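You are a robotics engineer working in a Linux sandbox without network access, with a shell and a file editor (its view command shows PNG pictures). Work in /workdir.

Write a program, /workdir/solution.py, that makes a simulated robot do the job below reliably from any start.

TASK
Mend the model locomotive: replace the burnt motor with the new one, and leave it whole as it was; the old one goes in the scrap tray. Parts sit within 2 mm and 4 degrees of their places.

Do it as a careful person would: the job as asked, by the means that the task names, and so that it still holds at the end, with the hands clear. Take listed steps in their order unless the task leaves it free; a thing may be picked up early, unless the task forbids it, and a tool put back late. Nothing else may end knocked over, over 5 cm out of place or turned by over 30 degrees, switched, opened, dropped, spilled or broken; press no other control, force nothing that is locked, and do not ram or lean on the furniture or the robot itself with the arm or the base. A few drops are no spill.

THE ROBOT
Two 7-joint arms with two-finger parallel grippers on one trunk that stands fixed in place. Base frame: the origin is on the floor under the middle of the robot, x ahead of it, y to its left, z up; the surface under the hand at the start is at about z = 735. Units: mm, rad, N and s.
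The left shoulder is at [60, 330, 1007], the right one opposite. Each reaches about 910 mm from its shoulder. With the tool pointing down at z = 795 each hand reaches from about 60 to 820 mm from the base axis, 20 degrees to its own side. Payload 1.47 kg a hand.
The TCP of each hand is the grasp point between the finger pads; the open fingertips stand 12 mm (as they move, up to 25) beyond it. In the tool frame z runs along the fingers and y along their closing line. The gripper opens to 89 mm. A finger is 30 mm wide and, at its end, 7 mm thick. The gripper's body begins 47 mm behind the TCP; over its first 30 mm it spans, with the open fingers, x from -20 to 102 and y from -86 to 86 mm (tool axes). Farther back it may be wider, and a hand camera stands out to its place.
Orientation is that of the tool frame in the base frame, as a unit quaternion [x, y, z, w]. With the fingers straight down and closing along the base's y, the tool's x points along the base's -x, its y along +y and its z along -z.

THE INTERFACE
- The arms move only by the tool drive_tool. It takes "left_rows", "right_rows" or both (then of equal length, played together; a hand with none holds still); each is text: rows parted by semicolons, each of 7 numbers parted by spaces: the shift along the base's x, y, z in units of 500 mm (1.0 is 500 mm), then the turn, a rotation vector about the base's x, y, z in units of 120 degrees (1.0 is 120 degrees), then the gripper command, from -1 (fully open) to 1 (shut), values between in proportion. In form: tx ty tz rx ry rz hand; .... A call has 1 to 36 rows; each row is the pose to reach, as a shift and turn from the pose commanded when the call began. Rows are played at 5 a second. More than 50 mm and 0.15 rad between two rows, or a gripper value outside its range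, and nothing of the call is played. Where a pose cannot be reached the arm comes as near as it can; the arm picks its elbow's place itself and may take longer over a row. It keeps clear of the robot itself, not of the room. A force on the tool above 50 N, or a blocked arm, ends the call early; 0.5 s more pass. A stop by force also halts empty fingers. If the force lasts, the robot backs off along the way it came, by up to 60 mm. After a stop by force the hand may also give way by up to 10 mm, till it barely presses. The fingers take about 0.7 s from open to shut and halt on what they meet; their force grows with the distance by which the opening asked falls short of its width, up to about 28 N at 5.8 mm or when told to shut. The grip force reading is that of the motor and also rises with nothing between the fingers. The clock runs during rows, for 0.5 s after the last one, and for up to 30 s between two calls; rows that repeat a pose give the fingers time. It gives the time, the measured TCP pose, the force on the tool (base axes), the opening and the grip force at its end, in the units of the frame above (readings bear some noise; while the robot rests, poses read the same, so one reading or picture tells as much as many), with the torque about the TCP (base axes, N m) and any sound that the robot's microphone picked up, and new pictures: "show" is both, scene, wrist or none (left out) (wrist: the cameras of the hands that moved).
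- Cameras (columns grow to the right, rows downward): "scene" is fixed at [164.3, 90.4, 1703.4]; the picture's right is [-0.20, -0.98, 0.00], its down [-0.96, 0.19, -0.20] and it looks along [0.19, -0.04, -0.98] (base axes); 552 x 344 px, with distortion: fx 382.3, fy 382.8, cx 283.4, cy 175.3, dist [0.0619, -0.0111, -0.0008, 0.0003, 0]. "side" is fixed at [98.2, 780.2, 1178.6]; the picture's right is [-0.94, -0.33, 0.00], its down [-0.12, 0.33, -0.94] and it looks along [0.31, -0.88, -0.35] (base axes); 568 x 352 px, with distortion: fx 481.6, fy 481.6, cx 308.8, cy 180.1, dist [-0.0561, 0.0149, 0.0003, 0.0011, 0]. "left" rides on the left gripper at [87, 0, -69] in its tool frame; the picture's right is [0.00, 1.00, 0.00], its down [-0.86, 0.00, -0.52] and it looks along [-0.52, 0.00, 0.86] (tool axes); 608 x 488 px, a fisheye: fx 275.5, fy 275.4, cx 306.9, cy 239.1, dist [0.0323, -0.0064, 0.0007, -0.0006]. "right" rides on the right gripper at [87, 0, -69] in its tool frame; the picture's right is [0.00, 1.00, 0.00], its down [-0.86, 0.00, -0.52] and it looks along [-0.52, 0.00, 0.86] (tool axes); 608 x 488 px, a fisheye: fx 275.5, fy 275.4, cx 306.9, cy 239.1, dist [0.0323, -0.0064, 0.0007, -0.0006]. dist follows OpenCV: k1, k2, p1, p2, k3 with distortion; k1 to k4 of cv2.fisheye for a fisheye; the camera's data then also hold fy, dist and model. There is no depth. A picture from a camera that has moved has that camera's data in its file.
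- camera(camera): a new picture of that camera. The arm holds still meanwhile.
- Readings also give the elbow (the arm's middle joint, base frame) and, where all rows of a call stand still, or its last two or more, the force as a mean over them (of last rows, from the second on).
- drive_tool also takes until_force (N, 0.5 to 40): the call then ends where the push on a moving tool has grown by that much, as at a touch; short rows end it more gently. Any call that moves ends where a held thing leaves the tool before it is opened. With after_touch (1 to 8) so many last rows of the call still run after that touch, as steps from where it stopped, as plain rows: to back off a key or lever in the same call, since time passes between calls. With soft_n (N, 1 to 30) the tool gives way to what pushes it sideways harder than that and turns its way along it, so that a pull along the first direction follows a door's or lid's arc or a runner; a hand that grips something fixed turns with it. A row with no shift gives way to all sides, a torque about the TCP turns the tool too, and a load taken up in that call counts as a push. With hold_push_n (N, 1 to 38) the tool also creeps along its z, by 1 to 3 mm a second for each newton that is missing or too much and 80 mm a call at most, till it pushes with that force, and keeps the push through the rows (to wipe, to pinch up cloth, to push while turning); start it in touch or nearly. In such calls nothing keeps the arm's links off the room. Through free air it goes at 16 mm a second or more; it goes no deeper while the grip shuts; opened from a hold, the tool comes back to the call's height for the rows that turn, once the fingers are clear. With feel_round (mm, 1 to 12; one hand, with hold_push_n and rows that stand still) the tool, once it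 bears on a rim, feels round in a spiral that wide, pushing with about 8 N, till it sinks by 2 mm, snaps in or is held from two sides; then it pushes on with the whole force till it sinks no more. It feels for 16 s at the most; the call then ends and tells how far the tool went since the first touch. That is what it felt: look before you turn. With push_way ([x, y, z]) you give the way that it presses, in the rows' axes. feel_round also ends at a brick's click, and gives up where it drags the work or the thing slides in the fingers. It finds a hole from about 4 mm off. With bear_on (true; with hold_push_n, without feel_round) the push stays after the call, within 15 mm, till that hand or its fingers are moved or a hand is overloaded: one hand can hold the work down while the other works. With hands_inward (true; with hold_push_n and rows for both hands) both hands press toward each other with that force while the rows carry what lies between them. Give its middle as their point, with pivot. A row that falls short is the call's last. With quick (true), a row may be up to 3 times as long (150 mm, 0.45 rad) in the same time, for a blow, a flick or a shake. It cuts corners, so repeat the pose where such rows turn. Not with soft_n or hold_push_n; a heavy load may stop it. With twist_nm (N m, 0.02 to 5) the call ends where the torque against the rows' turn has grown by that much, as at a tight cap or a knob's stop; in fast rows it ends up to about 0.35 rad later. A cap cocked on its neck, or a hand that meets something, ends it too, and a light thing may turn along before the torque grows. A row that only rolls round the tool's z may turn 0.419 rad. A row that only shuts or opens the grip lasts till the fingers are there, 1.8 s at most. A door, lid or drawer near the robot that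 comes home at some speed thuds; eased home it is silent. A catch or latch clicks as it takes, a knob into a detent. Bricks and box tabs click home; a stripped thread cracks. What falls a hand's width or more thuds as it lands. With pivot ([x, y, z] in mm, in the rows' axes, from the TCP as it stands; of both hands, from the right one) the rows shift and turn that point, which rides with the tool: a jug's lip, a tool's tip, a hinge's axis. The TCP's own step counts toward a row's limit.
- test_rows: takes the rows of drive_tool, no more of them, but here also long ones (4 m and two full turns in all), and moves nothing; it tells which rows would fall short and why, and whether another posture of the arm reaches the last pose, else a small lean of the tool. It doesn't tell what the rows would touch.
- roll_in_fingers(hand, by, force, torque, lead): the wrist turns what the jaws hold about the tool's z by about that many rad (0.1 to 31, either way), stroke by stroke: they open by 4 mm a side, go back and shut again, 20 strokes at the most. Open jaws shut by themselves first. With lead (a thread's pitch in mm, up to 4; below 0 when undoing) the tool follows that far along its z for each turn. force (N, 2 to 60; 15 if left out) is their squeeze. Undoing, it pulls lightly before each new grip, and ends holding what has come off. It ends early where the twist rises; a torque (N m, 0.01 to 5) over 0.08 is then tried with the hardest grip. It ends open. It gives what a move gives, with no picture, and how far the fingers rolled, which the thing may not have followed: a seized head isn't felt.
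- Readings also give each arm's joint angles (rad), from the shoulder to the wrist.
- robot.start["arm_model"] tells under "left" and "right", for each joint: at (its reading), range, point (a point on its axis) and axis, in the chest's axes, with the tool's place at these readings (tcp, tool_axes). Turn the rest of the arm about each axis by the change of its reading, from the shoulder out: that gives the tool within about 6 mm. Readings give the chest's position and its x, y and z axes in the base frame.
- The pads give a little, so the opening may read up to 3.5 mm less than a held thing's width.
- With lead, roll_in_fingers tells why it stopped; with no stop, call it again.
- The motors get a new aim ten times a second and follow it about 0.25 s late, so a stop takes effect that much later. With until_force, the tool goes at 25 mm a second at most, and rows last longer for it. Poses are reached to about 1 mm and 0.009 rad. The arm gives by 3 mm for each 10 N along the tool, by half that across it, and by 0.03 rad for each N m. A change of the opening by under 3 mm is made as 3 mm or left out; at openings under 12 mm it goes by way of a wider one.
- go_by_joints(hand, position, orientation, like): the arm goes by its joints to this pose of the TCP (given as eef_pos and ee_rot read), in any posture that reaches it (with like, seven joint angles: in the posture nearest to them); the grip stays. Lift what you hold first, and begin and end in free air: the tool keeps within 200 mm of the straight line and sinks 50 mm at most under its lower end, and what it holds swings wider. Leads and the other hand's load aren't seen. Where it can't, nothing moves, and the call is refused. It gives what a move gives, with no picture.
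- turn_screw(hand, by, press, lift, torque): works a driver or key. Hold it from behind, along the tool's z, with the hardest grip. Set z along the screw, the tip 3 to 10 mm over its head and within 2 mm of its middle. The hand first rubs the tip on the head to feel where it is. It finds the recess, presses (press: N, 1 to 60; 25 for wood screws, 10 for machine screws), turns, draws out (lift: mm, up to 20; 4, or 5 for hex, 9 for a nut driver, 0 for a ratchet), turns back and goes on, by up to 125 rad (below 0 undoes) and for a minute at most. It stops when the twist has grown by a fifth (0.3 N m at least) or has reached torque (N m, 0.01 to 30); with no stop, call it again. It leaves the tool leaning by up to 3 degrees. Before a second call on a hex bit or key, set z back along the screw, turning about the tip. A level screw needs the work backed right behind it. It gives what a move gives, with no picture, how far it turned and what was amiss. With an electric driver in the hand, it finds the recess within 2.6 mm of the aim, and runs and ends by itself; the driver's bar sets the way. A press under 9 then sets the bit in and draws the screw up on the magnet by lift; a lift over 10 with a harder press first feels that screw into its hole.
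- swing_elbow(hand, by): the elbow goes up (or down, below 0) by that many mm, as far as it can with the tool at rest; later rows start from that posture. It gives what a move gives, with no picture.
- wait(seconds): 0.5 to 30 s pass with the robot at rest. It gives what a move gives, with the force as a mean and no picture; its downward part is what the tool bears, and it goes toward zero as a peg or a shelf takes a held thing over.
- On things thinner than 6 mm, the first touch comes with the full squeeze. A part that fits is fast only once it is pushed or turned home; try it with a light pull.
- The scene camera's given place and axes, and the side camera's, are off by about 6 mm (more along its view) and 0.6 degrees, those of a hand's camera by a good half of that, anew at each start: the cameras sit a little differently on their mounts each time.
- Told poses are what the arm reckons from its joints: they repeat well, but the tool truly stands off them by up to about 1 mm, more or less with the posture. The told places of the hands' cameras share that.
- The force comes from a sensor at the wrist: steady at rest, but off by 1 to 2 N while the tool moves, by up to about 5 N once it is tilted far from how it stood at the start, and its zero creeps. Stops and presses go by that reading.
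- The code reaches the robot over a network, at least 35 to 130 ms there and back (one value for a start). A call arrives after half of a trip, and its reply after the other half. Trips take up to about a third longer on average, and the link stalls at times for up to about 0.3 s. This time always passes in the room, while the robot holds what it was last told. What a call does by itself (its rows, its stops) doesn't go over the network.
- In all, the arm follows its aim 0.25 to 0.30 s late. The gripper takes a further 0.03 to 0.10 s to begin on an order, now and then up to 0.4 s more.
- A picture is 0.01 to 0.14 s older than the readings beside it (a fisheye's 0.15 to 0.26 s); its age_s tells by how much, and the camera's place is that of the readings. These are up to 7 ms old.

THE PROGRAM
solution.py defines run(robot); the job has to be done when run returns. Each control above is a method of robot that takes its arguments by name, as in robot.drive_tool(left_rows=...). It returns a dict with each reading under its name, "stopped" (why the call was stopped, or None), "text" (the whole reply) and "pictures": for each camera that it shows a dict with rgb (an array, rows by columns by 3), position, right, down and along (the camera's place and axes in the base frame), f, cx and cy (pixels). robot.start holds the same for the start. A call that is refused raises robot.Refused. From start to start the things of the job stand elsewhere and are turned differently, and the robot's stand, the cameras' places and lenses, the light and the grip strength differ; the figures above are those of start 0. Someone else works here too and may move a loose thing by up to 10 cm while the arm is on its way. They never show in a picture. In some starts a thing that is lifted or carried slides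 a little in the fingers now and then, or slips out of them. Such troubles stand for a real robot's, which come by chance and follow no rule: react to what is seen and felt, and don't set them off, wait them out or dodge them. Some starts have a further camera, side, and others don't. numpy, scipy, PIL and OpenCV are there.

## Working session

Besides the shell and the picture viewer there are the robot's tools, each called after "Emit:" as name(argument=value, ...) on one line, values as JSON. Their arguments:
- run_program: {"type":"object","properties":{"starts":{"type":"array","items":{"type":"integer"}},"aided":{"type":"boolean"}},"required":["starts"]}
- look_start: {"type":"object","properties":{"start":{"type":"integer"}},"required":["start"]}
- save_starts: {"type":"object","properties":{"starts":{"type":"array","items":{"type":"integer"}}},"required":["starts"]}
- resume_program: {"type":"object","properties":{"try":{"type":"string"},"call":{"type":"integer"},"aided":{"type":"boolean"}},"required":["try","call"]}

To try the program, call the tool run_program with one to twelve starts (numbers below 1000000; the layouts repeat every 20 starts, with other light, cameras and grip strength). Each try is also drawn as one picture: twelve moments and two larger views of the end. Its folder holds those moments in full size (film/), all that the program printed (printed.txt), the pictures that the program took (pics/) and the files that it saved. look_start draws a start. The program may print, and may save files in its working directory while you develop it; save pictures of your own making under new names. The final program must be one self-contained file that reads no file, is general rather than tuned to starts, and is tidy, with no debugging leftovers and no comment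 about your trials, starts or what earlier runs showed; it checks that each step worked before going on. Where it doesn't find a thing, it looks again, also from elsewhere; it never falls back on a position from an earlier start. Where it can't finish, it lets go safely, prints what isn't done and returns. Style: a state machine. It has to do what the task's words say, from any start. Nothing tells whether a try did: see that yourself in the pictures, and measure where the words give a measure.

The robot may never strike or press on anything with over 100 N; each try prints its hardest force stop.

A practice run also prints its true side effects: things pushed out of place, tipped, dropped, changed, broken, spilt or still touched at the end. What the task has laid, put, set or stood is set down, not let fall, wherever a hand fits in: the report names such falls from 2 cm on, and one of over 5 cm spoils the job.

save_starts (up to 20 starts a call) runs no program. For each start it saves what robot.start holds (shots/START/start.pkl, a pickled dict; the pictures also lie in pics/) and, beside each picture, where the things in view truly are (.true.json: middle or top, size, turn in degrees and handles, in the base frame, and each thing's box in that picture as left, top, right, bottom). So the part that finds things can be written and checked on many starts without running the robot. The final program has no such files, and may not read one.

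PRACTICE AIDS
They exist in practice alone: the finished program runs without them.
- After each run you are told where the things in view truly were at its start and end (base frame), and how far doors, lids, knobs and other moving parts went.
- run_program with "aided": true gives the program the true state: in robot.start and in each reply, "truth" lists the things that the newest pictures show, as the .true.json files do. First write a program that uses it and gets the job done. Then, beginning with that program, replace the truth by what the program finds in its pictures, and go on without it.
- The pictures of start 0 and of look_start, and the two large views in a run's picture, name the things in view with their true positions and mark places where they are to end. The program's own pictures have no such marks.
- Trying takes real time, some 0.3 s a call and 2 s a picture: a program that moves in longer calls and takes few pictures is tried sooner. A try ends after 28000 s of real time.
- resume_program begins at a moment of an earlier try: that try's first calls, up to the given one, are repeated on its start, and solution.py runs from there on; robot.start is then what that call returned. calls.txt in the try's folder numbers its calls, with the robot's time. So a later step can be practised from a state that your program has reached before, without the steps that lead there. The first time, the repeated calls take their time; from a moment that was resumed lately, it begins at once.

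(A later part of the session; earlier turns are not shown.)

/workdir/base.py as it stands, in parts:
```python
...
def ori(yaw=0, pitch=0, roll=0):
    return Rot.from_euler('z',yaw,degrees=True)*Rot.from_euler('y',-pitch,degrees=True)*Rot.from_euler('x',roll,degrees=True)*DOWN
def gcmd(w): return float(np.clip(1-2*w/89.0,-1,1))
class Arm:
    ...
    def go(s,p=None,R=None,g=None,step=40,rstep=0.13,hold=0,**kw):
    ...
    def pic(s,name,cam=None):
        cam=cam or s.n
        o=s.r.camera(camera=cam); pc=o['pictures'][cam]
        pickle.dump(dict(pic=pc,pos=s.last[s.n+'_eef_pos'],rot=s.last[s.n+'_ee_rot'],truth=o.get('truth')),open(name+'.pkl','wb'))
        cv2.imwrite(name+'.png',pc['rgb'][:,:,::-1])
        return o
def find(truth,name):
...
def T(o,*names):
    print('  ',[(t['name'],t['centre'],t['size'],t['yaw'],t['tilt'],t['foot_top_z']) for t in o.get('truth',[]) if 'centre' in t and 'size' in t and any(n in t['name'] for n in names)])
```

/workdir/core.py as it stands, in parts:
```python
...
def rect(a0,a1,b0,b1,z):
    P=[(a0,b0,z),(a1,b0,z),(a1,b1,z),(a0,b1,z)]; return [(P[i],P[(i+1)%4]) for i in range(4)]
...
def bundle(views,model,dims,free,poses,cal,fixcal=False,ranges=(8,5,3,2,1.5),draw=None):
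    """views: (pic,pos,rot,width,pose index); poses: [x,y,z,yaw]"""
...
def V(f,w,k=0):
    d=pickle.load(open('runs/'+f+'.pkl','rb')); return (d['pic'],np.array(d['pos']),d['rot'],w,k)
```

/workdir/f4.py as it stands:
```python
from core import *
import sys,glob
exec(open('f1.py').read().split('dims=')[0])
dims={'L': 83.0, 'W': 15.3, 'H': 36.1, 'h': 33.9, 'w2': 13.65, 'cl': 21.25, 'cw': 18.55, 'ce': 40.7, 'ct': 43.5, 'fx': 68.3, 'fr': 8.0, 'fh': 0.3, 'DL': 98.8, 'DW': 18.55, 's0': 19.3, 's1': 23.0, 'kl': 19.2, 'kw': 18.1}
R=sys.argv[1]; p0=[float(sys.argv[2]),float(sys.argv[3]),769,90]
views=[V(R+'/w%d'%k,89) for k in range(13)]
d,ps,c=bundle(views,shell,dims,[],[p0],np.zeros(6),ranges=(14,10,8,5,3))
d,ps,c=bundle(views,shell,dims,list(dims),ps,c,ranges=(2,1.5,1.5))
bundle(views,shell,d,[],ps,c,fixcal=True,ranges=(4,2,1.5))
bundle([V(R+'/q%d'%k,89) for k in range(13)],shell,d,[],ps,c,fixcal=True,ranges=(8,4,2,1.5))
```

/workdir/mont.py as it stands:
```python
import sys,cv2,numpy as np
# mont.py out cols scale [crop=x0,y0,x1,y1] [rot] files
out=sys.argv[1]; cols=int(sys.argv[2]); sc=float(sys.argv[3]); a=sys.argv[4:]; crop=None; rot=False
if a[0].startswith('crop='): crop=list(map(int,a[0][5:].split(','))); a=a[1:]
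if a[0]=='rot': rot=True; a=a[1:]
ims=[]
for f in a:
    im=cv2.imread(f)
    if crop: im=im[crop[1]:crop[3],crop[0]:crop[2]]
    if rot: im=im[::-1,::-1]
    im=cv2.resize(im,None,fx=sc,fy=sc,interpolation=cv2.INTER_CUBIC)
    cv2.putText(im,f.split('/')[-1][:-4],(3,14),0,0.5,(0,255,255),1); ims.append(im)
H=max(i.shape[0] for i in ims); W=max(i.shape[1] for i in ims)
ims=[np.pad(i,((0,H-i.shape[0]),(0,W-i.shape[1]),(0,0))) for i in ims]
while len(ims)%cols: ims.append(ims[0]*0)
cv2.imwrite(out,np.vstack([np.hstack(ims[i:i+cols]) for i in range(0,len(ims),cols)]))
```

Emit:
run_program(starts=[0,9], aided=true)

```text
start 0: the program ran to its end; ended at 45 s after 53 calls; force stops 0; side effects: none; picture: runs/011_start0/film.png
truly, at the start (base frame, mm): new motor middle [389.0, -29.0, 754.0], turned -175.0 degrees; locomotive shell middle [450.0, 15.0, 790.0], turned -90.0 degrees; scrap tray top [335.0, 180.0, 748.0], turned -90.0 degrees; scrap tray middle [335.0, 180.0, 756.0], turned -90.0 degrees; locomotive chassis middle [450.0, 15.0, 770.0], turned -90.0 degrees; blue lead middle [540.0, 421.0, 737.0]; locomotive leaflet middle [667.0, 15.0, 877.0], turned -90.0 degrees; cream project board middle [510.0, 15.0, 749.0], turned -90.0 degrees; yellow lead middle [625.0, 421.0, 737.0]; blue plug middle [520.0, 574.0, 741.0], turned 180.0 degrees; blue plug middle [560.0, 574.0, 741.0], turned -180.0 degrees; yellow plug middle [605.0, 574.0, 741.0], turned -180.0 degrees; yellow plug middle [645.0, 574.0, 741.0], turned 180.0 degrees
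truly, at the end (base frame, mm): new motor middle [389.0, -29.0, 754.0], turned -175.0 degrees; locomotive shell middle [450.0, 15.0, 790.0], turned -90.0 degrees; scrap tray top [335.0, 180.0, 748.0], turned -90.0 degrees; locomotive chassis middle [450.0, 15.0, 770.0], turned -90.0 degrees; cream project board middle [510.0, 15.0, 749.0], turned -90.0 degrees; locomotive leaflet middle [667.0, 15.0, 877.0], turned -90.0 degrees; scrap tray middle [335.0, 180.0, 756.0], turned -90.0 degrees; blue plug middle [520.0, 574.0, 741.0], turned 180.0 degrees; blue lead middle [540.0, 421.0, 737.0]; blue plug middle [560.0, 574.0, 741.0], turned -180.0 degrees; yellow plug middle [605.0, 574.0, 741.0], turned -180.0 degrees; yellow lead middle [625.0, 421.0, 737.0]; yellow plug middle [645.0, 574.0, 741.0], turned 180.0 degrees

start 9: the program ran to its end; ended at 48 s after 53 calls; force stops 0; side effects: none; picture: runs/011_start9/film.png
truly, at the start (base frame, mm): new motor middle [431.0, -14.0, 754.0], turned 41.0 degrees; locomotive shell middle [500.0, -35.0, 790.0], turned -90.0 degrees; scrap tray top [385.0, 130.0, 748.0], turned -90.0 degrees; scrap tray middle [385.0, 130.0, 756.0], turned -90.0 degrees; locomotive chassis middle [500.0, -35.0, 770.0], turned -90.0 degrees; cream project board middle [560.0, -35.0, 749.0], turned -90.0 degrees; locomotive leaflet middle [717.0, -35.0, 877.0], turned -90.0 degrees; blue lead middle [590.0, 371.0, 737.0]; yellow lead middle [675.0, 371.0, 737.0]
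truly, at the end (base frame, mm): new motor middle [431.0, -14.0, 754.0], turned 41.0 degrees; locomotive shell middle [500.0, -35.0, 790.0], turned -90.0 degrees; scrap tray top [385.0, 130.0, 748.0], turned -90.0 degrees; locomotive chassis middle [500.0, -35.0, 770.0], turned -90.0 degrees; cream project board middle [560.0, -35.0, 749.0], turned -90.0 degrees; locomotive leaflet middle [717.0, -35.0, 877.0], turned -90.0 degrees; scrap tray middle [385.0, 130.0, 756.0], turned -90.0 degrees; blue plug middle [570.0, 525.0, 741.0], turned -180.0 degrees; blue plug middle [610.0, 525.0, 741.0], turned -180.0 degrees; blue lead middle [590.0, 371.0, 737.0]; yellow plug middle [655.0, 525.0, 741.0], turned -180.0 degrees
```

```bash
cd /workdir; python3 f4.py 011_start0 450 15; python3 f4.py $(ls runs | tail -1) 500 -35
```

```text
rms 1.073 n 7264
{}
[[450.04, 14.24, 769.0, 90.02]] cal [-0.02, 3.77, 2.84, 0.32, 0.03, 0.25]
shift [[-0.1, -0.1, -0.2], [-0.0, 0.0, 0.1], [0.1, -0.0, -0.2], [-0.3, 0.2, -0.1], [0.0, 0.0, -0.2], [-0.2, -0.1, -0.0], [0.1, -0.3, 0.1], [0.5, 0.0, 0.0], [-0.1, -0.1, -0.1], [0.4, 0.2, -0.0], [-0.2, -0.0, 0.1], [-0.0, 0.1, 0.2], [-0.1, 0.1, 0.3]]
rms 0.491 n 6865
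{'L': 82.7, 'W': 15.33, 'H': 36.2, 'h': 33.95, 'w2': 13.6, 'cl': 21.16, 'cw': 18.52, 'ce': 40.97, 'ct': 44.39, 'fx': 68.05, 'fr': 7.98, 'fh': 0.87, 'DL': 98.54, 'DW': 18.38, 's0': 19.59, 's1': 23.32, 'kl': 19.05, 'kw': 18.26}
[[449.97, 14.21, 768.99, 89.98]] cal [0.05, 3.9, 2.55, 0.25, -0.05, 0.31]
shift [[-0.0, -0.1, -0.0], [0.2, 0.0, -0.0], [0.1, -0.1, 0.1], [-0.2, 0.2, 0.0], [0.0, 0.1, -0.0], [-0.2, -0.1, 0.0], [0.0, -0.0, -0.0], [0.2, 0.0, -0.1], [-0.1, -0.0, -0.1], [0.2, 0.1, -0.0], [-0.2, 0.0, 0.1], [0.0, -0.0, 0.1], [-0.1, -0.0, 0.0]]
rms 0.485 n 6847
{}
[[449.95, 14.21, 768.99, 89.98]] cal [0.05, 3.9, 2.55, 0.25, -0.05, 0.31]
shift [[-0.0, -0.1, -0.1], [0.2, 0.0, -0.1], [0.1, -0.1, 0.1], [-0.5, 0.2, 0.2], [0.0, 0.1, -0.1], [-0.2, -0.1, 0.0], [0.1, -0.0, -0.0], [0.3, 0.0, -0.1], [-0.1, -0.1, -0.3], [0.3, 0.1, -0.1], [-0.2, 0.0, 0.1], [0.0, -0.1, 0.1], [-0.1, -0.0, 0.1]]
rms 0.493 n 6863
{}
[[450.23, 14.39, 769.01, 89.98]] cal [0.05, 3.9, 2.55, 0.25, -0.06, 0.31]
shift [[0.9, 0.5, 0.3], [0.7, 0.7, -0.1], [-0.9, 0.0, -0.1], [-0.0, 0.2, 0.9], [0.0, -0.2, -0.0], [-0.5, -0.2, -0.1], [0.4, -0.0, 0.2], [-0.3, 0.0, 0.0], [-0.5, -0.5, -0.2], [0.4, -0.6, -0.1], [0.2, 0.8, 0.3], [0.2, -0.8, 0.2], [-0.8, 0.1, 0.2]]
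rms 0.914 n 7281
{}
[[499.43, -34.09, 769.0, 90.03]] cal [2.42, 1.2, -2.6, 0.62, 0.6, 0.06]
shift [[0.0, 0.2, -0.1], [0.0, -0.1, 0.0], [0.1, 0.1, 0.0], [-0.1, -0.1, -0.1], [-0.1, -0.1, -0.1], [-0.1, -0.1, -0.0], [-0.1, 0.0, 0.1], [0.3, -0.0, -0.1], [0.1, -0.1, -0.1], [0.1, 0.1, -0.1], [-0.0, 0.1, 0.1], [-0.1, -0.1, 0.1], [-0.0, 0.1, 0.2]]
rms 0.48 n 6802
{'L': 82.67, 'W': 15.38, 'H': 36.61, 'h': 33.8, 'w2': 13.64, 'cl': 21.14, 'cw': 18.54, 'ce': 41.27, 'ct': 44.7, 'fx': 68.12, 'fr': 8.0, 'fh': 0.69, 'DL': 98.87, 'DW': 18.39, 's0': 20.0, 's1': 23.39, 'kl': 19.2, 'kw': 18.11}
[[499.37, -34.1, 769.0, 90.06]] cal [2.47, 1.44, -3.11, 0.54, 0.54, -0.01]
shift [[0.2, 0.1, 0.0], [0.1, -0.1, 0.1], [0.2, 0.1, 0.1], [-0.2, -0.1, 0.0], [-0.1, -0.0, -0.1], [-0.1, -0.1, -0.0], [-0.1, 0.2, 0.0], [0.1, 0.0, -0.1], [0.0, -0.1, -0.1], [-0.0, 0.1, -0.1], [-0.1, 0.0, -0.0], [-0.1, -0.3, -0.0], [-0.0, 0.1, 0.0]]
rms 0.486 n 6814
{}
[[499.35, -34.1, 768.99, 90.05]] cal [2.47, 1.44, -3.11, 0.54, 0.54, -0.01]
shift [[0.2, 0.1, -0.0], [0.2, -0.1, 0.1], [0.3, 0.1, 0.2], [-0.4, -0.1, 0.2], [-0.1, -0.0, -0.2], [-0.1, -0.1, -0.1], [-0.1, 0.3, 0.0], [0.1, 0.0, -0.2], [0.0, -0.1, -0.1], [0.0, 0.1, -0.2], [-0.1, 0.0, -0.0], [-0.1, -0.3, 0.0], [0.0, 0.1, 0.1]]
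rms 0.506 n 6832
{}
[[499.37, -34.16, 768.99, 90.06]] cal [2.47, 1.44, -3.1, 0.53, 0.54, -0.01]
shift [[0.3, 0.9, 0.1], [0.7, -0.9, 0.1], [-0.1, 0.9, 0.2], [-0.9, 0.0, -0.5], [0.4, -0.7, -0.3], [-0.3, 0.2, -0.0], [0.4, 0.4, 0.4], [0.0, 0.3, -0.1], [-0.1, 0.5, 0.1], [0.3, -0.9, -0.5], [-0.4, 0.3, -0.3], [-0.3, -0.4, 0.1], [-0.1, -0.6, 0.0]]
```

```bash
cd /workdir
cat > e8.py <<'E'
Y=ori(-270); RL=ori(0,0,-48); zl=RL.apply([0,0,1])
def pull(A,n=30):
    log=[]; peak=0
    for k in range(n):
        o=A.go(A.p+[0,0,0.8],hold=1); h=[l for l in o['text'].split('\n') if 'heard' in l]; f=-o['right_wrist_force'][2]
        log.append(f); log+=h; peak=max(peak,f)
        if h or (peak>4 and f<1.5): break
    print('pull',log)
def spic(A,name):
    A.last=A.r.wait(seconds=0.8); return A.pic(name)
def put(A,x,y,z0,w,name):
    A.go([A.p[0],A.p[1],860]); spic(A,'h_'+name); A.go([x,y,860]); A.go([x,y,z0+8]); o=A.go([x,y,z0-8],until_force=3,step=3)
    A.go(g=gcmd(w),hold=2); A.go([x,y,850])
def press(L,c,dy,z,n):
    tip=np.array([c[0],c[1]+dy,z+5]); L.go(tip-24.5*zl+[0,0,25],RL);L.go(tip-24.5*zl+[0,0,5],RL); L.go(tip-24.5*zl+[0,0,-10],until_force=3,step=3);L.go(hold=4,hold_push_n=n,push_way=[0,0,-1])
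def away(L): L.go(L.p+[0,0,15]); L.go(L.p+[0,150,100])
def views(A,p,name,z=0):
    k=0
    for yaw,pit,off,dz in [(-270,0,70,50),(-270,0,20,45),(-270,0,-30,35),(-180,0,70,70),(-90,0,50,50),(0,0,60,45),(0,0,0,35),(-45,15,-10,40)]:
        d=-ori(yaw).apply([1,0,0]); q=np.r_[p[0]+d[0]*off,p[1]+d[1]*off,z+dz]
        if abs((ori(yaw)*A.R.inv()).magnitude())>1: A.go([A.p[0],A.p[1],870]); A.go([q[0],q[1],870],ori(yaw))
        A.go(q,ori(yaw,pit),g=-1); spic(A,'%s%d'%(name,k)); k+=1
    A.go([A.p[0],A.p[1],870],ori(-100)); A.go(R=ori(-200)); A.go(R=Y)
def run(robot):
    c=np.array([450,14.3,769]); L=Arm(robot,'left'); A=Arm(robot,'right'); A.v=L.v=False
    L.go([450,300,900],RL,g=1); A.go([420,-100,950],ori(-135)); A.go([c[0],c[1]+60,850],Y,g=gcmd(55)); A.go([c[0],c[1]+60,800]); A.go(g=1,hold=2)
    press(L,c,91.5,769,18); pull(A); away(L); put(A,520,c[1]+60,775.4,50,'shell')
    views(A,c,'vdec',801)
    c[:2]=np.array(find(A.pic('t')['truth'],'locomotive chassis')['centre'][:2])+[0,-.7]
    A.go([c[0],c[1]+58,850],g=gcmd(34)); A.go([c[0],c[1]+58,814.7]); A.go(g=1,hold=2); spic(A,'g_dec')
    press(L,c,91.5,769,18); pull(A); away(L); put(A,300,-60,775.6,34,'dec')
    views(A,c,'vwei',792)
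    A.go([c[0],c[1],850],g=gcmd(36)); A.go([c[0],c[1],803]); A.go(g=1,hold=2); spic(A,'g_wei'); put(A,400,-180,778,36,'wei')
    views(A,c,'vbur',788)
    A.go([c[0],c[1],850],g=gcmd(32)); A.go([c[0],c[1],799]); A.go(g=1,hold=2); spic(A,'g_bur')
    press(L,c,49,788,22); pull(A); away(L); put(A,335,180,782,32,'bur')
    views(A,c,'vcha',788); views(A,[389,-29.7],'vmot',790); views(A,[400,-180],'vweib',780); views(A,[300,-118],'vdecb',775)
    T(A.pic('t'),'motor','chassis','shell','decoder','weight')
E
cat base.py e8.py > solution.py
```

```text
(no output)
```

Emit:
run_program(starts=[0], aided=true)

```text
start 0: the program ran to its end; ended at 403 s after 328 calls; force stops 0; side effects: none; picture: runs/012_start0/film.png
truly, at the start (base frame, mm): new motor middle [389.0, -29.0, 754.0], turned -175.0 degrees; locomotive shell middle [450.0, 15.0, 790.0], turned -90.0 degrees; scrap tray top [335.0, 180.0, 748.0], turned -90.0 degrees; scrap tray middle [335.0, 180.0, 756.0], turned -90.0 degrees; locomotive chassis middle [450.0, 15.0, 770.0], turned -90.0 degrees; blue lead middle [540.0, 421.0, 737.0]; locomotive leaflet middle [667.0, 15.0, 877.0], turned -90.0 degrees; cream project board middle [510.0, 15.0, 749.0], turned -90.0 degrees; yellow lead middle [625.0, 421.0, 737.0]; blue plug middle [520.0, 574.0, 741.0], turned 180.0 degrees; blue plug middle [560.0, 574.0, 741.0], turned -180.0 degrees; yellow plug middle [605.0, 574.0, 741.0], turned -180.0 degrees; yellow plug middle [645.0, 574.0, 741.0], turned 180.0 degrees
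truly, at the end (base frame, mm): new motor middle [389.0, -30.0, 754.0], turned -175.0 degrees; bridge weight middle [401.0, -179.0, 755.0], turned -90.0 degrees; decoder board middle [299.0, -117.0, 753.0], turned -90.0 degrees; locomotive shell middle [521.0, 15.0, 765.0], turned -90.0 degrees; burnt motor middle [335.0, 180.0, 758.0], turned -90.0 degrees; scrap tray top [335.0, 179.0, 748.0], turned -90.0 degrees; scrap tray middle [335.0, 179.0, 756.0], turned -90.0 degrees; locomotive chassis middle [450.0, 13.0, 770.0], turned -90.0 degrees; blue lead middle [540.0, 421.0, 737.0]; cream project board middle [510.0, 14.0, 749.0], turned -90.0 degrees; yellow lead middle [625.0, 421.0, 737.0]; locomotive leaflet middle [667.0, 14.0, 877.0], turned -90.0 degrees; blue plug middle [520.0, 574.0, 741.0], turned 180.0 degrees; blue plug middle [560.0, 574.0, 741.0], turned -180.0 degrees; yellow plug middle [605.0, 574.0, 741.0], turned -180.0 degrees; yellow plug middle [645.0, 574.0, 741.0], turned 180.0 degrees
pull [-0.1, 2.3, 3.1, 5.0, 6.4, 7.9, 7.3, 9.2, 10.7, 11.6, 11.8, 13.4, 0.8, 'heard: pop']
pull [-0.1, 0.3, 0.3, 'heard: pop']
pull [-0.2, 0.1, 2.3, 4.1, 5.7, 5.8, 6.8, 9.7, 0.5]
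   [('new motor', [389.0, -30.0, 754.0], [54.0, 16.0, 20.0], -175.0, 0, [744.0, 764.0]), ('bridge weight', [401.0, -179.0, 755.0], [82.0, 21.0, 23.0], -90.0, 0, [744.0, 767.0]), ('decoder board', [299.0, -117.0, 753.0], [132.0, 20.0, 18.0], -90.0, 0, [744.0, 762.0]), ('locomotive shell', [521.0, 15.0, 765.0], [165.0, 37.0, 43.0], -90.0, 0, [744.0, 787.0]), ('burnt motor', [335.0, 180.0, 758.0], [54.0, 16.0, 20.0], -90.0, 0, [748.0, 768.0]), ('locomotive chassis', [450.0, 13.0, 770.0], [210.0, 37.0, 36.0], -90.0, 0, [752.0, 788.0])]
```

```bash
cd /workdir
cat > f5.py <<'E'
from core import *
from f2 import chassis
import sys
cal=np.array([0.05,3.9,2.55,.25,-.05,.31])
def G(d,s): return [d[k] for k in s.split()]
def dec(d):
    L,W,z,bl,bw,bz,c0,c1,cw,cz,t0,t1,ta,tb,l0,l1,lw,lz=G(d,'L W z bl bw bz c0 c1 cw cz t0 t1 ta tb l0 l1 lw lz')
    E=rect(-L,L,-W,W,z)+rect(-bl,bl,-bw,bw,bz); B=[(-bl,bl,-bw,bw,z-1,bz),(-L,L,-W,W,z-1.6,z)]
    for s in (1,-1):
        E+=rect(s*c0,s*c1,-cw,cw,cz)+rect(s*l0,s*l1,-lw,lw,lz)+[((s*bl,-bw,z),(s*bl,bw,z))]
        for t in (1,-1): E+=[((s*t0,t*b,z),(s*t1,t*b,z)) for b in (ta,tb)]
    return E,B
def wei(d):
    L,W,H,h,l=G(d,'L W H h l'); E=rect(-L,L,-W,W,H); B=[(-L,L,-W,W,h,H)]
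    for s in (1,-1):
        B+=[(*sorted((s*l,s*L)),-W,W,0,H)]; E+=[((-l,s*W,h),(l,s*W,h))]
        for t in (1,-1): E+=[((s*a,t*W,0),(s*a,t*W,b)) for a,b in ((L,H),(l,h))]
    return E,B
def circx(a,z,r,n=12):
    t=np.linspace(0,2*np.pi,n+1); r=r/np.cos(np.pi/n); P=np.c_[a+0*t,r*np.cos(t),z+r*np.sin(t)]; return [(P[i],P[i+1]) for i in range(n)]
def mot(d):
    L,W,H,w,h,f0,f1,r,z,p0,p1,pw=G(d,'L W H w h f0 f1 r z p0 p1 pw')
    E=rect(-L,L,-w,w,H); B=[(-L,L,-W,W,0,h),(-L,L,-w,w,0,H),(-L,L,-(w+W)/2,(w+W)/2,0,(h+H)/2)]
    for s in (1,-1):
        E+=rect(s*p0,s*p1,-pw,pw,H)+circx(s*f0,z,r)+circx(s*f1,z,r)+[((-L,s*W,h),(L,s*W,h)),((-L,s*W,0),(L,s*W,0))]
        for t in (1,-1): E+=[((s*L,t*W,0),(s*L,t*W,h)),((s*L,t*W,h),(s*L,t*w,H))]
        for a in (.35,.785,1.22): B+=[(*sorted((s*f0,s*f1)),-r*np.cos(a),r*np.cos(a),z-r*np.sin(a),z+r*np.sin(a))]
    return E,B
w=sys.argv[1]
if w=='cha': m,dims,n,p=chassis,dict(DL=98.6,DW=18.4,ma=17.7,mb=10.3,mz=3,mt=1.7,w0=29,w1=42.7,wb=12.3,wz=5,wt=1.4,t0=44.5,t1=60.5,tb=8,tz=19.3,tt=2,e0=72.3,e1=79,eb=11,ez=8),'vcha',[450,12.3,769,90]
if w=='dec': m,dims,n,p=dec,dict(L=66,W=10,z=11,bl=17,bw=9.5,bz=18,c0=26,c1=36,cw=4,cz=12.3,t0=19,t1=61,ta=6.7,tb=8.5,l0=62,l1=67,lw=2,lz=13,),'vdecb',[299,-117.7,744,90]
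if w=='wei': m,dims,n,p=wei,dict(L=41,W=10.5,H=23,h=16.5,l=31),'vweib',[401,-179.7,744,90]
if w=='mot': m,dims,n,p=mot,dict(L=15,W=8,H=20,w=4.3,h=15.5,f0=18,f1=25.5,r=7,z=11,p0=9,p1=13,pw=2),'vmot',[389,-30.5,744,5]
views=[V('012_start0/%s%d'%(n,k),89) for k in range(8)]
d,ps,c=bundle(views,m,dims,[],[p],cal,fixcal=True,ranges=(4,3,3))
d,ps,c=bundle(views,m,dims,list(dims),ps,c,fixcal=True,ranges=(4,3,2,1.5,1.5),draw=[1,2,5,7])
import shutil; shutil.copy('m.png','m_%s.png'%w)
E
for w in cha dec wei mot; do echo $w; python3 f5.py $w | tail -4; done; python3 - <<'E'
import cv2,numpy as np
I=[cv2.imread('/workdir/m_%s.png'%w) for w in 'cha dec wei mot'.split()]; H=max(i.shape[0] for i in I)
im=np.hstack([np.pad(i,((0,H-i.shape[0]),(0,0),(0,0))) for i in I]); s=1900/im.shape[1]; cv2.imwrite('/workdir/m.png',cv2.resize(im,None,fx=s,fy=s,interpolation=cv2.INTER_AREA))
E
```

```text
cha
rms 0.412 n 4482
{'DL': 98.94, 'DW': 18.67, 'ma': 18.01, 'mb': 10.43, 'mz': 2.29, 'mt': 1.7, 'w0': 29.31, 'w1': 43.02, 'wb': 12.43, 'wz': 5.29, 'wt': 1.43, 't0': 45.15, 't1': 61.43, 'tb': 8.06, 'tz': 19.58, 'tt': 2.06, 'e0': 71.86, 'e1': 78.55, 'eb': 10.75, 'ez': 9.53}
[[449.65, 12.43, 769.08, 89.86]] cal [0.05, 3.9, 2.56, 0.26, -0.05, 0.31]
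shift [[0.1, -0.2, 0.0], [0.0, 0.1, -0.0], [0.0, 0.6, 0.1], [-0.2, -0.2, -0.1], [-0.1, -0.2, 0.1], [-0.0, -0.0, 0.3], [0.3, -0.1, 0.3], [-0.2, -0.0, 0.0]]
dec
rms 0.28 n 3275
{'L': 66.19, 'W': 10.03, 'z': 12.65, 'bl': 17.18, 'bw': 9.57, 'bz': 18.87, 'c0': 25.89, 'c1': 36.41, 'cw': 4.09, 'cz': 12.77, 't0': 17.97, 't1': 60.35, 'ta': 6.69, 'tb': 8.34, 'l0': 61.15, 'l1': 66.33, 'lw': 2.13, 'lz': 14.9}
[[299.51, -117.92, 744.06, 89.99]] cal [0.05, 3.9, 2.55, 0.25, -0.05, 0.31]
shift [[0.0, -0.1, -0.1], [-0.1, 0.1, -0.0], [0.1, 0.1, -0.1], [-0.0, -0.1, 0.0], [0.1, -0.1, -0.0], [-0.2, 0.1, 0.0], [0.2, -0.1, 0.1], [-0.0, 0.2, -0.0]]
wei
rms 0.314 n 1118
{'L': 41.13, 'W': 10.41, 'H': 23.71, 'h': 17.92, 'l': 31.35}
[[400.58, -179.68, 744.02, 90.1]] cal [0.05, 3.9, 2.55, 0.25, -0.05, 0.31]
shift [[-0.1, 0.1, -0.2], [-0.1, -0.0, 0.0], [0.0, -0.0, 0.1], [0.3, 0.3, -0.2], [-0.1, -0.1, 0.1], [-0.0, -0.1, 0.1], [0.2, -0.2, 0.2], [-0.2, 0.1, -0.2]]
mot
rms 0.436 n 1139
{'L': 14.88, 'W': 8.08, 'H': 21.15, 'w': 4.07, 'h': 17.84, 'f0': 18.64, 'f1': 26.59, 'r': 6.08, 'z': 10.27, 'p0': 9.03, 'p1': 12.99, 'pw': 1.99}
[[389.17, -30.67, 744.02, 5.16]] cal [0.05, 3.9, 2.55, 0.25, -0.05, 0.31]
shift [[0.1, -0.3, -0.0], [-0.1, -0.0, 0.0], [-0.1, 0.3, 0.2], [0.1, 0.1, -0.0], [-0.0, -0.1, -0.0], [0.2, 0.0, -0.1], [0.1, -0.1, 0.1], [-0.2, 0.2, -0.2]]
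```

View /workdir/m.png

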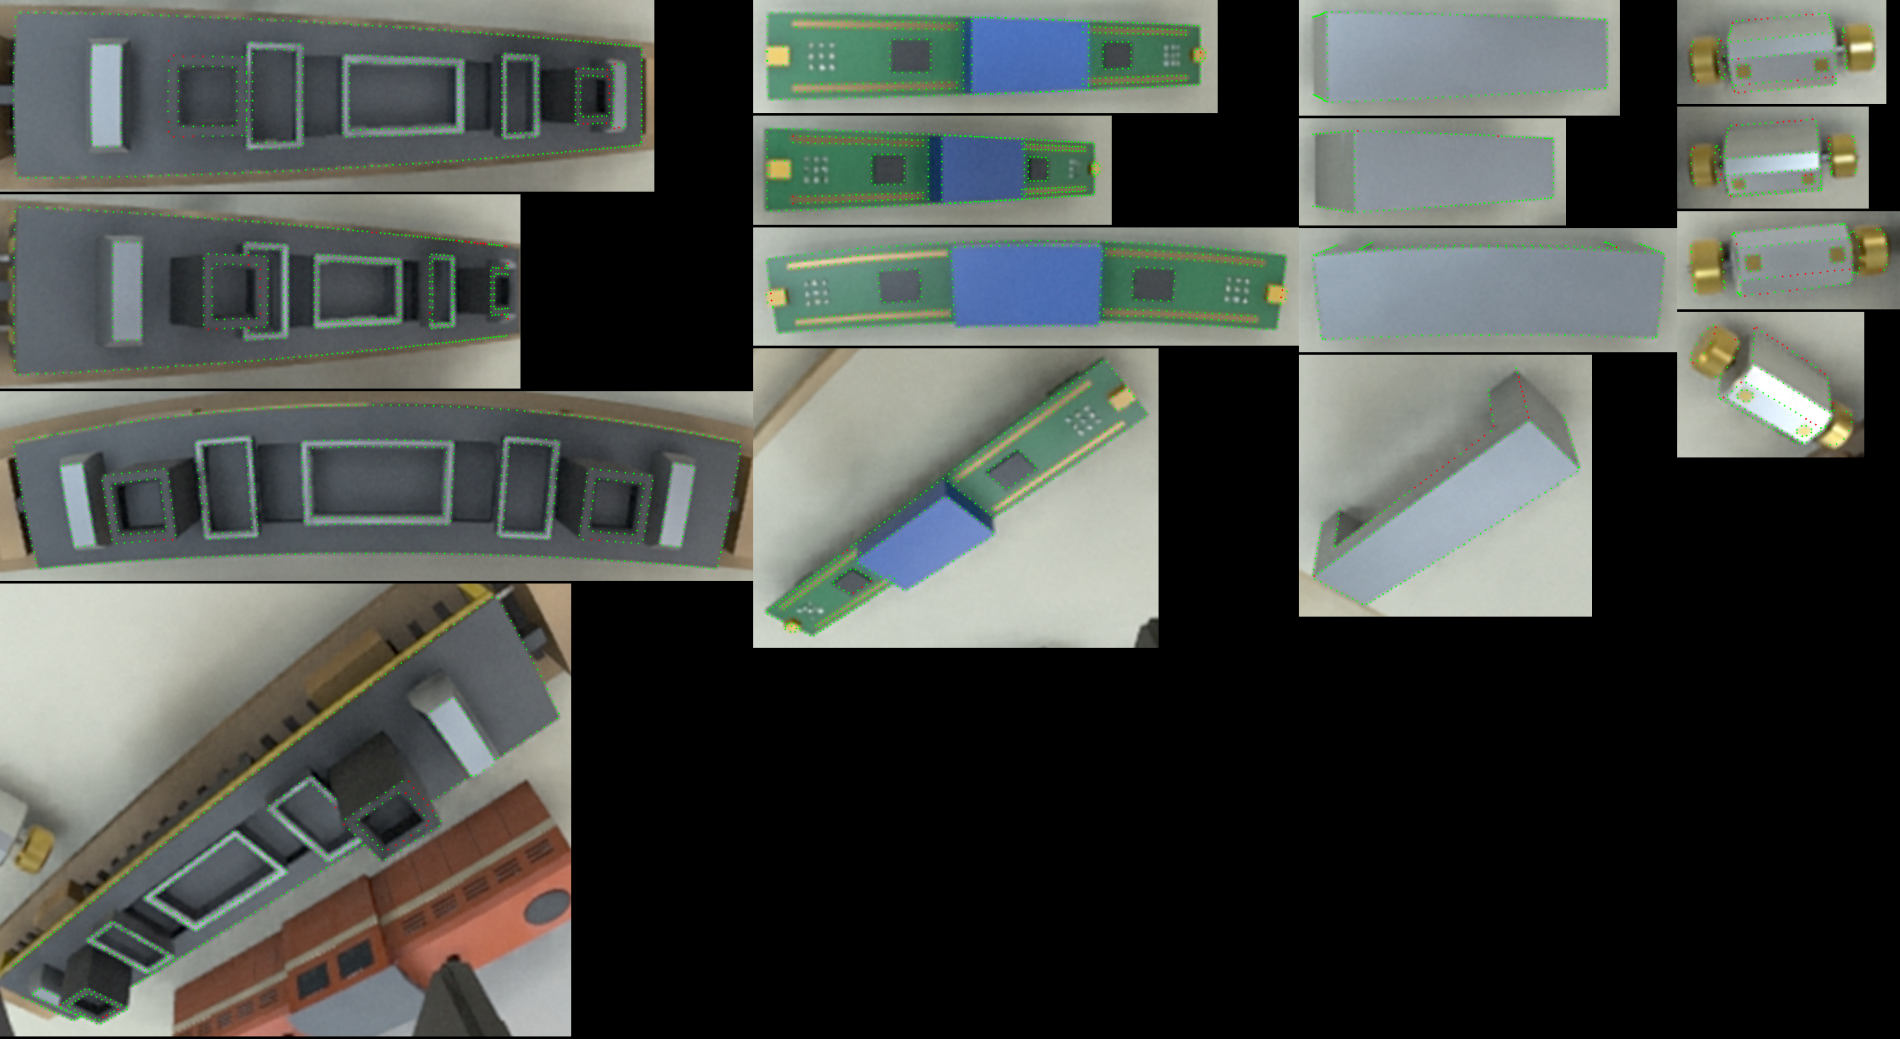

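```bash
cd /workdir
cat > e9.py <<'E'
Y=ori(-270.1)
def spic(A,name):
    A.last=A.r.wait(seconds=0.8); return A.pic(name)
def heard(o): return [l for l in o['text'].split('\n') if 'heard' in l]
def seat(A,x,y,z,w,name,ztop,cy,lim):
    A.go([A.p[0],A.p[1],z+45]); spic(A,'h_'+name); A.go([x,y,z+45],Y); A.go([x,y,z+9],hold=2)
    for i in range(2):
        e=np.array([x,y,z+9])-A.last['right_eef_pos']; A.go(A.p+e,hold=2)
    print(name,'err',(np.array([x,y,z+9])-A.last['right_eef_pos']).round(1)); log=[]
    for k in range(22):
        o=A.go(A.p+[0,0,-.8],hold=1); log.append((round(o['right_eef_pos'][2]-z,1),o['right_wrist_force'][2],*heard(o)))
        if o['right_wrist_force'][2]>lim: break
    print(log[6:],o['right_wrist_force']); T(A.pic('t'),name)
    A.go(np.array(o['right_eef_pos'])); A.go(g=gcmd(w),hold=2); A.go([x,y,ztop+40]); A.go([x,cy,ztop+40],g=1,hold=3)
    A.go([x,cy,ztop+20],until_force=2,step=3); log=[]
    for k in range(14):
        o=A.go(A.p+[0,0,-.8],hold=1); log.append((round(o['right_eef_pos'][2]-24.5-ztop,1),o['right_wrist_force'][2],*heard(o)))
        if o['right_wrist_force'][2]>(30 if name!='weight' else 5): break
    print(log); A.go([x,cy,860]); A.go([x,cy+30,850],g=-1); o=spic(A,'s_'+name); T(o,name,'chassis')
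def pick(A,x,y,z,w,yaw=-270):
    A.go([A.p[0],A.p[1],860]); A.go([x,y,860],ori(yaw),g=gcmd(w)); A.go([x,y,z],hold=2); A.go(g=1,hold=2)
def run(robot):
    c=np.array([449.65,12.43]); A=Arm(robot,'right'); A.v=False
    pick(A,389.2,-30.7,774,34,-174.8); spic(A,'g_new'); seat(A,c[0],c[1],795,26,'new',785,c[1],3)
    pick(A,400.6,-179.7,778,36); seat(A,c[0],c[1],803,34,'weight',792,c[1],3)
    pick(A,299.5,-117.9+58,771.5,34); seat(A,c[0],c[1]+58,810.5,32,'decoder',801,c[1],2)
    pick(A,520.8,14.2,783,55); seat(A,c[0],c[1],808,50,'shell',812,c[1],3)
E
cat base.py e9.py > solution.py
```

```text
(no output)
```

Emit:
resume_program(try="012_start0", call=328, aided=true)

```text
start 0: the program ran to its end; ended at 594 s after 174 calls; force stops 0; side effects: none; picture: runs/013_start0/film.png
truly, at the start (base frame, mm): new motor middle [389.0, -29.0, 754.0], turned -175.0 degrees; locomotive shell middle [450.0, 15.0, 790.0], turned -90.0 degrees; scrap tray top [335.0, 180.0, 748.0], turned -90.0 degrees; scrap tray middle [335.0, 180.0, 756.0], turned -90.0 degrees; locomotive chassis middle [450.0, 15.0, 770.0], turned -90.0 degrees; blue lead middle [540.0, 421.0, 737.0]; locomotive leaflet middle [667.0, 15.0, 877.0], turned -90.0 degrees; cream project board middle [510.0, 15.0, 749.0], turned -90.0 degrees; yellow lead middle [625.0, 421.0, 737.0]; blue plug middle [520.0, 574.0, 741.0], turned 180.0 degrees; blue plug middle [560.0, 574.0, 741.0], turned -180.0 degrees; yellow plug middle [605.0, 574.0, 741.0], turned -180.0 degrees; yellow plug middle [645.0, 574.0, 741.0], turned 180.0 degrees
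truly, at the end (base frame, mm): new motor middle [450.0, 14.0, 775.0], turned 90.0 degrees; locomotive shell middle [450.0, 14.0, 792.0], turned -90.0 degrees; burnt motor middle [336.0, 180.0, 758.0], turned -90.0 degrees; scrap tray top [335.0, 179.0, 748.0], turned -90.0 degrees; locomotive chassis middle [450.0, 14.0, 770.0], turned -90.0 degrees; cream project board middle [510.0, 14.0, 749.0], turned -90.0 degrees; scrap tray middle [335.0, 179.0, 756.0], turned -90.0 degrees; locomotive leaflet middle [667.0, 14.0, 877.0], turned -90.0 degrees; blue lead middle [540.0, 421.0, 737.0]; yellow lead middle [625.0, 421.0, 737.0]; blue plug middle [520.0, 574.0, 741.0], turned 180.0 degrees; blue plug middle [560.0, 574.0, 741.0], turned -180.0 degrees; yellow plug middle [605.0, 574.0, 741.0], turned -180.0 degrees; yellow plug middle [645.0, 574.0, 741.0], turned 180.0 degrees
new err [ 0.8  0.1 -0.6]
[(4.8, 1.7), (4.6, 3.5)] [-0.2, 3.0, 3.5]
   [('new motor', [449.0, 13.0, 780.0], [54.0, 16.0, 20.0], 90.0, 1, [769.0, 790.0])]
[(1.9, 2.1), (1.9, 2.5), (1.9, 4.2), (1.9, 5.8), (1.7, 7.6), (1.6, 7.3), (0.7, 7.8), (0.1, 8.1), (0.0, 9.1), (0.0, 11.2), (0.0, 12.9), (0.0, 12.9), (0.0, 14.7), (-0.1, 16.7)]
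   [('new motor', [450.0, 13.0, 775.0], [54.0, 16.0, 20.0], 90.0, 1, [765.0, 785.0]), ('locomotive chassis', [450.0, 13.0, 770.0], [210.0, 37.0, 36.0], -90.0, 0, [752.0, 788.0])]
weight err [-0.5  0.   0.4]
[(2.9, -1.4), (2.5, -1.3), (1.6, -1.4), (0.8, -1.3), (0.0, -1.2), (-0.1, -0.2), (-0.1, 2.1), (0.0, 5.4)] [-1.1, 0.7, 5.4]
   [('bridge weight', [450.0, 13.0, 780.0], [82.0, 21.0, 23.0], -90.0, 0, [769.0, 792.0])]
[(-0.3, 2.3), (-0.3, 4.5), (-0.3, 4.2), (-0.3, 6.0)]
   [('bridge weight', [450.0, 13.0, 780.0], [82.0, 21.0, 23.0], -90.0, 0, [769.0, 792.0]), ('locomotive chassis', [450.0, 13.0, 770.0], [210.0, 37.0, 36.0], -90.0, 0, [752.0, 788.0])]
decoder err [0.5 0.6 0. ]
[(4.0, 0.4), (3.7, 2.3)] [-1.1, 1.5, 2.3]
   [('decoder board', [450.0, 12.0, 796.0], [132.0, 20.0, 18.0], -90.0, 0, [787.0, 805.0])]
[(1.1, 2.3), (1.0, 4.4), (1.0, 4.3), (0.9, 5.7), (-0.1, 6.4, 'heard: snap'), (-0.1, 8.4), (-0.1, 8.3), (-0.1, 10.3), (-0.1, 12.1), (-0.1, 12.9), (-0.1, 15.4), (-0.1, 16.4), (-0.1, 16.6), (-0.2, 18.2)]
   [('decoder board', [450.0, 13.0, 792.0], [132.0, 20.0, 18.0], -90.0, 0, [783.0, 801.0]), ('locomotive chassis', [450.0, 13.0, 770.0], [210.0, 37.0, 36.0], -90.0, 0, [752.0, 788.0])]
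shell err [0.5 0.2 0.3]
[(2.7, -0.3), (2.8, -0.5), (1.9, -0.5), (1.5, 1.6), (1.4, 2.6), (1.2, 4.2)] [-0.4, 0.6, 4.2]
   [('locomotive shell', [450.0, 13.0, 792.0], [165.0, 37.0, 43.0], -90.0, 0, [770.0, 813.0])]
[(0.5, 2.4), (0.5, 4.3), (0.5, 4.2), (0.4, 5.8), (0.3, 7.5), (0.3, 9.0), (0.3, 9.0), (0.2, 11.2), (0.2, 12.6), (0.1, 14.5), (0.1, 14.4), (0.1, 16.1), (0.3, 17.9), (0.3, 19.8)]
   [('locomotive shell', [450.0, 14.0, 792.0], [165.0, 37.0, 43.0], -90.0, 0, [770.0, 813.0]), ('locomotive chassis', [450.0, 14.0, 770.0], [210.0, 37.0, 36.0], -90.0, 0, [752.0, 788.0])]
```

```bash
cd /workdir; R=$(ls -d runs/* | tail -1); cat $R/printed.txt | cut -c1-600 | head -12; python3 mont.py m.png 4 0.75 rot $R/{h_new,h_weight,h_decoder,h_shell,s_new,s_weight,s_decoder,s_shell}.png
```

```text
new err [ 0.8  0.1 -0.6]
[(4.8, 1.7), (4.6, 3.5)] [-0.2, 3.0, 3.5]
   [('new motor', [449.0, 13.0, 780.0], [54.0, 16.0, 20.0], 90.0, 1, [769.0, 790.0])]
[(1.9, 2.1), (1.9, 2.5), (1.9, 4.2), (1.9, 5.8), (1.7, 7.6), (1.6, 7.3), (0.7, 7.8), (0.1, 8.1), (0.0, 9.1), (0.0, 11.2), (0.0, 12.9), (0.0, 12.9), (0.0, 14.7), (-0.1, 16.7)]
   [('new motor', [450.0, 13.0, 775.0], [54.0, 16.0, 20.0], 90.0, 1, [765.0, 785.0]), ('locomotive chassis', [450.0, 13.0, 770.0], [210.0, 37.0, 36.0], -90.0, 0, [752.0, 788.0])]
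weight err [-0.5  0.   0.4]
[(2.9, -1.4), (2.5, -1.3), (1.6, -1.4), (0.8, -1.3), (0.0, -1.2), (-0.1, -0.2), (-0.1, 2.1), (0.0, 5.4)] [-1.1, 0.7, 5.4]
   [('bridge weight', [450.0, 13.0, 780.0], [82.0, 21.0, 23.0], -90.0, 0, [769.0, 792.0])]
[(-0.3, 2.3), (-0.3, 4.5), (-0.3, 4.2), (-0.3, 6.0)]
   [('bridge weight', [450.0, 13.0, 780.0], [82.0, 21.0, 23.0], -90.0, 0, [769.0, 792.0]), ('locomotive chassis', [450.0, 13.0, 770.0], [210.0, 37.0, 36.0], -90.0, 0, [752.0, 788.0])]
decoder err [0.5 0.6 0. ]
[(4.0, 0.4), (3.7, 2.3)] [-1.1, 1.5, 2.3]
```

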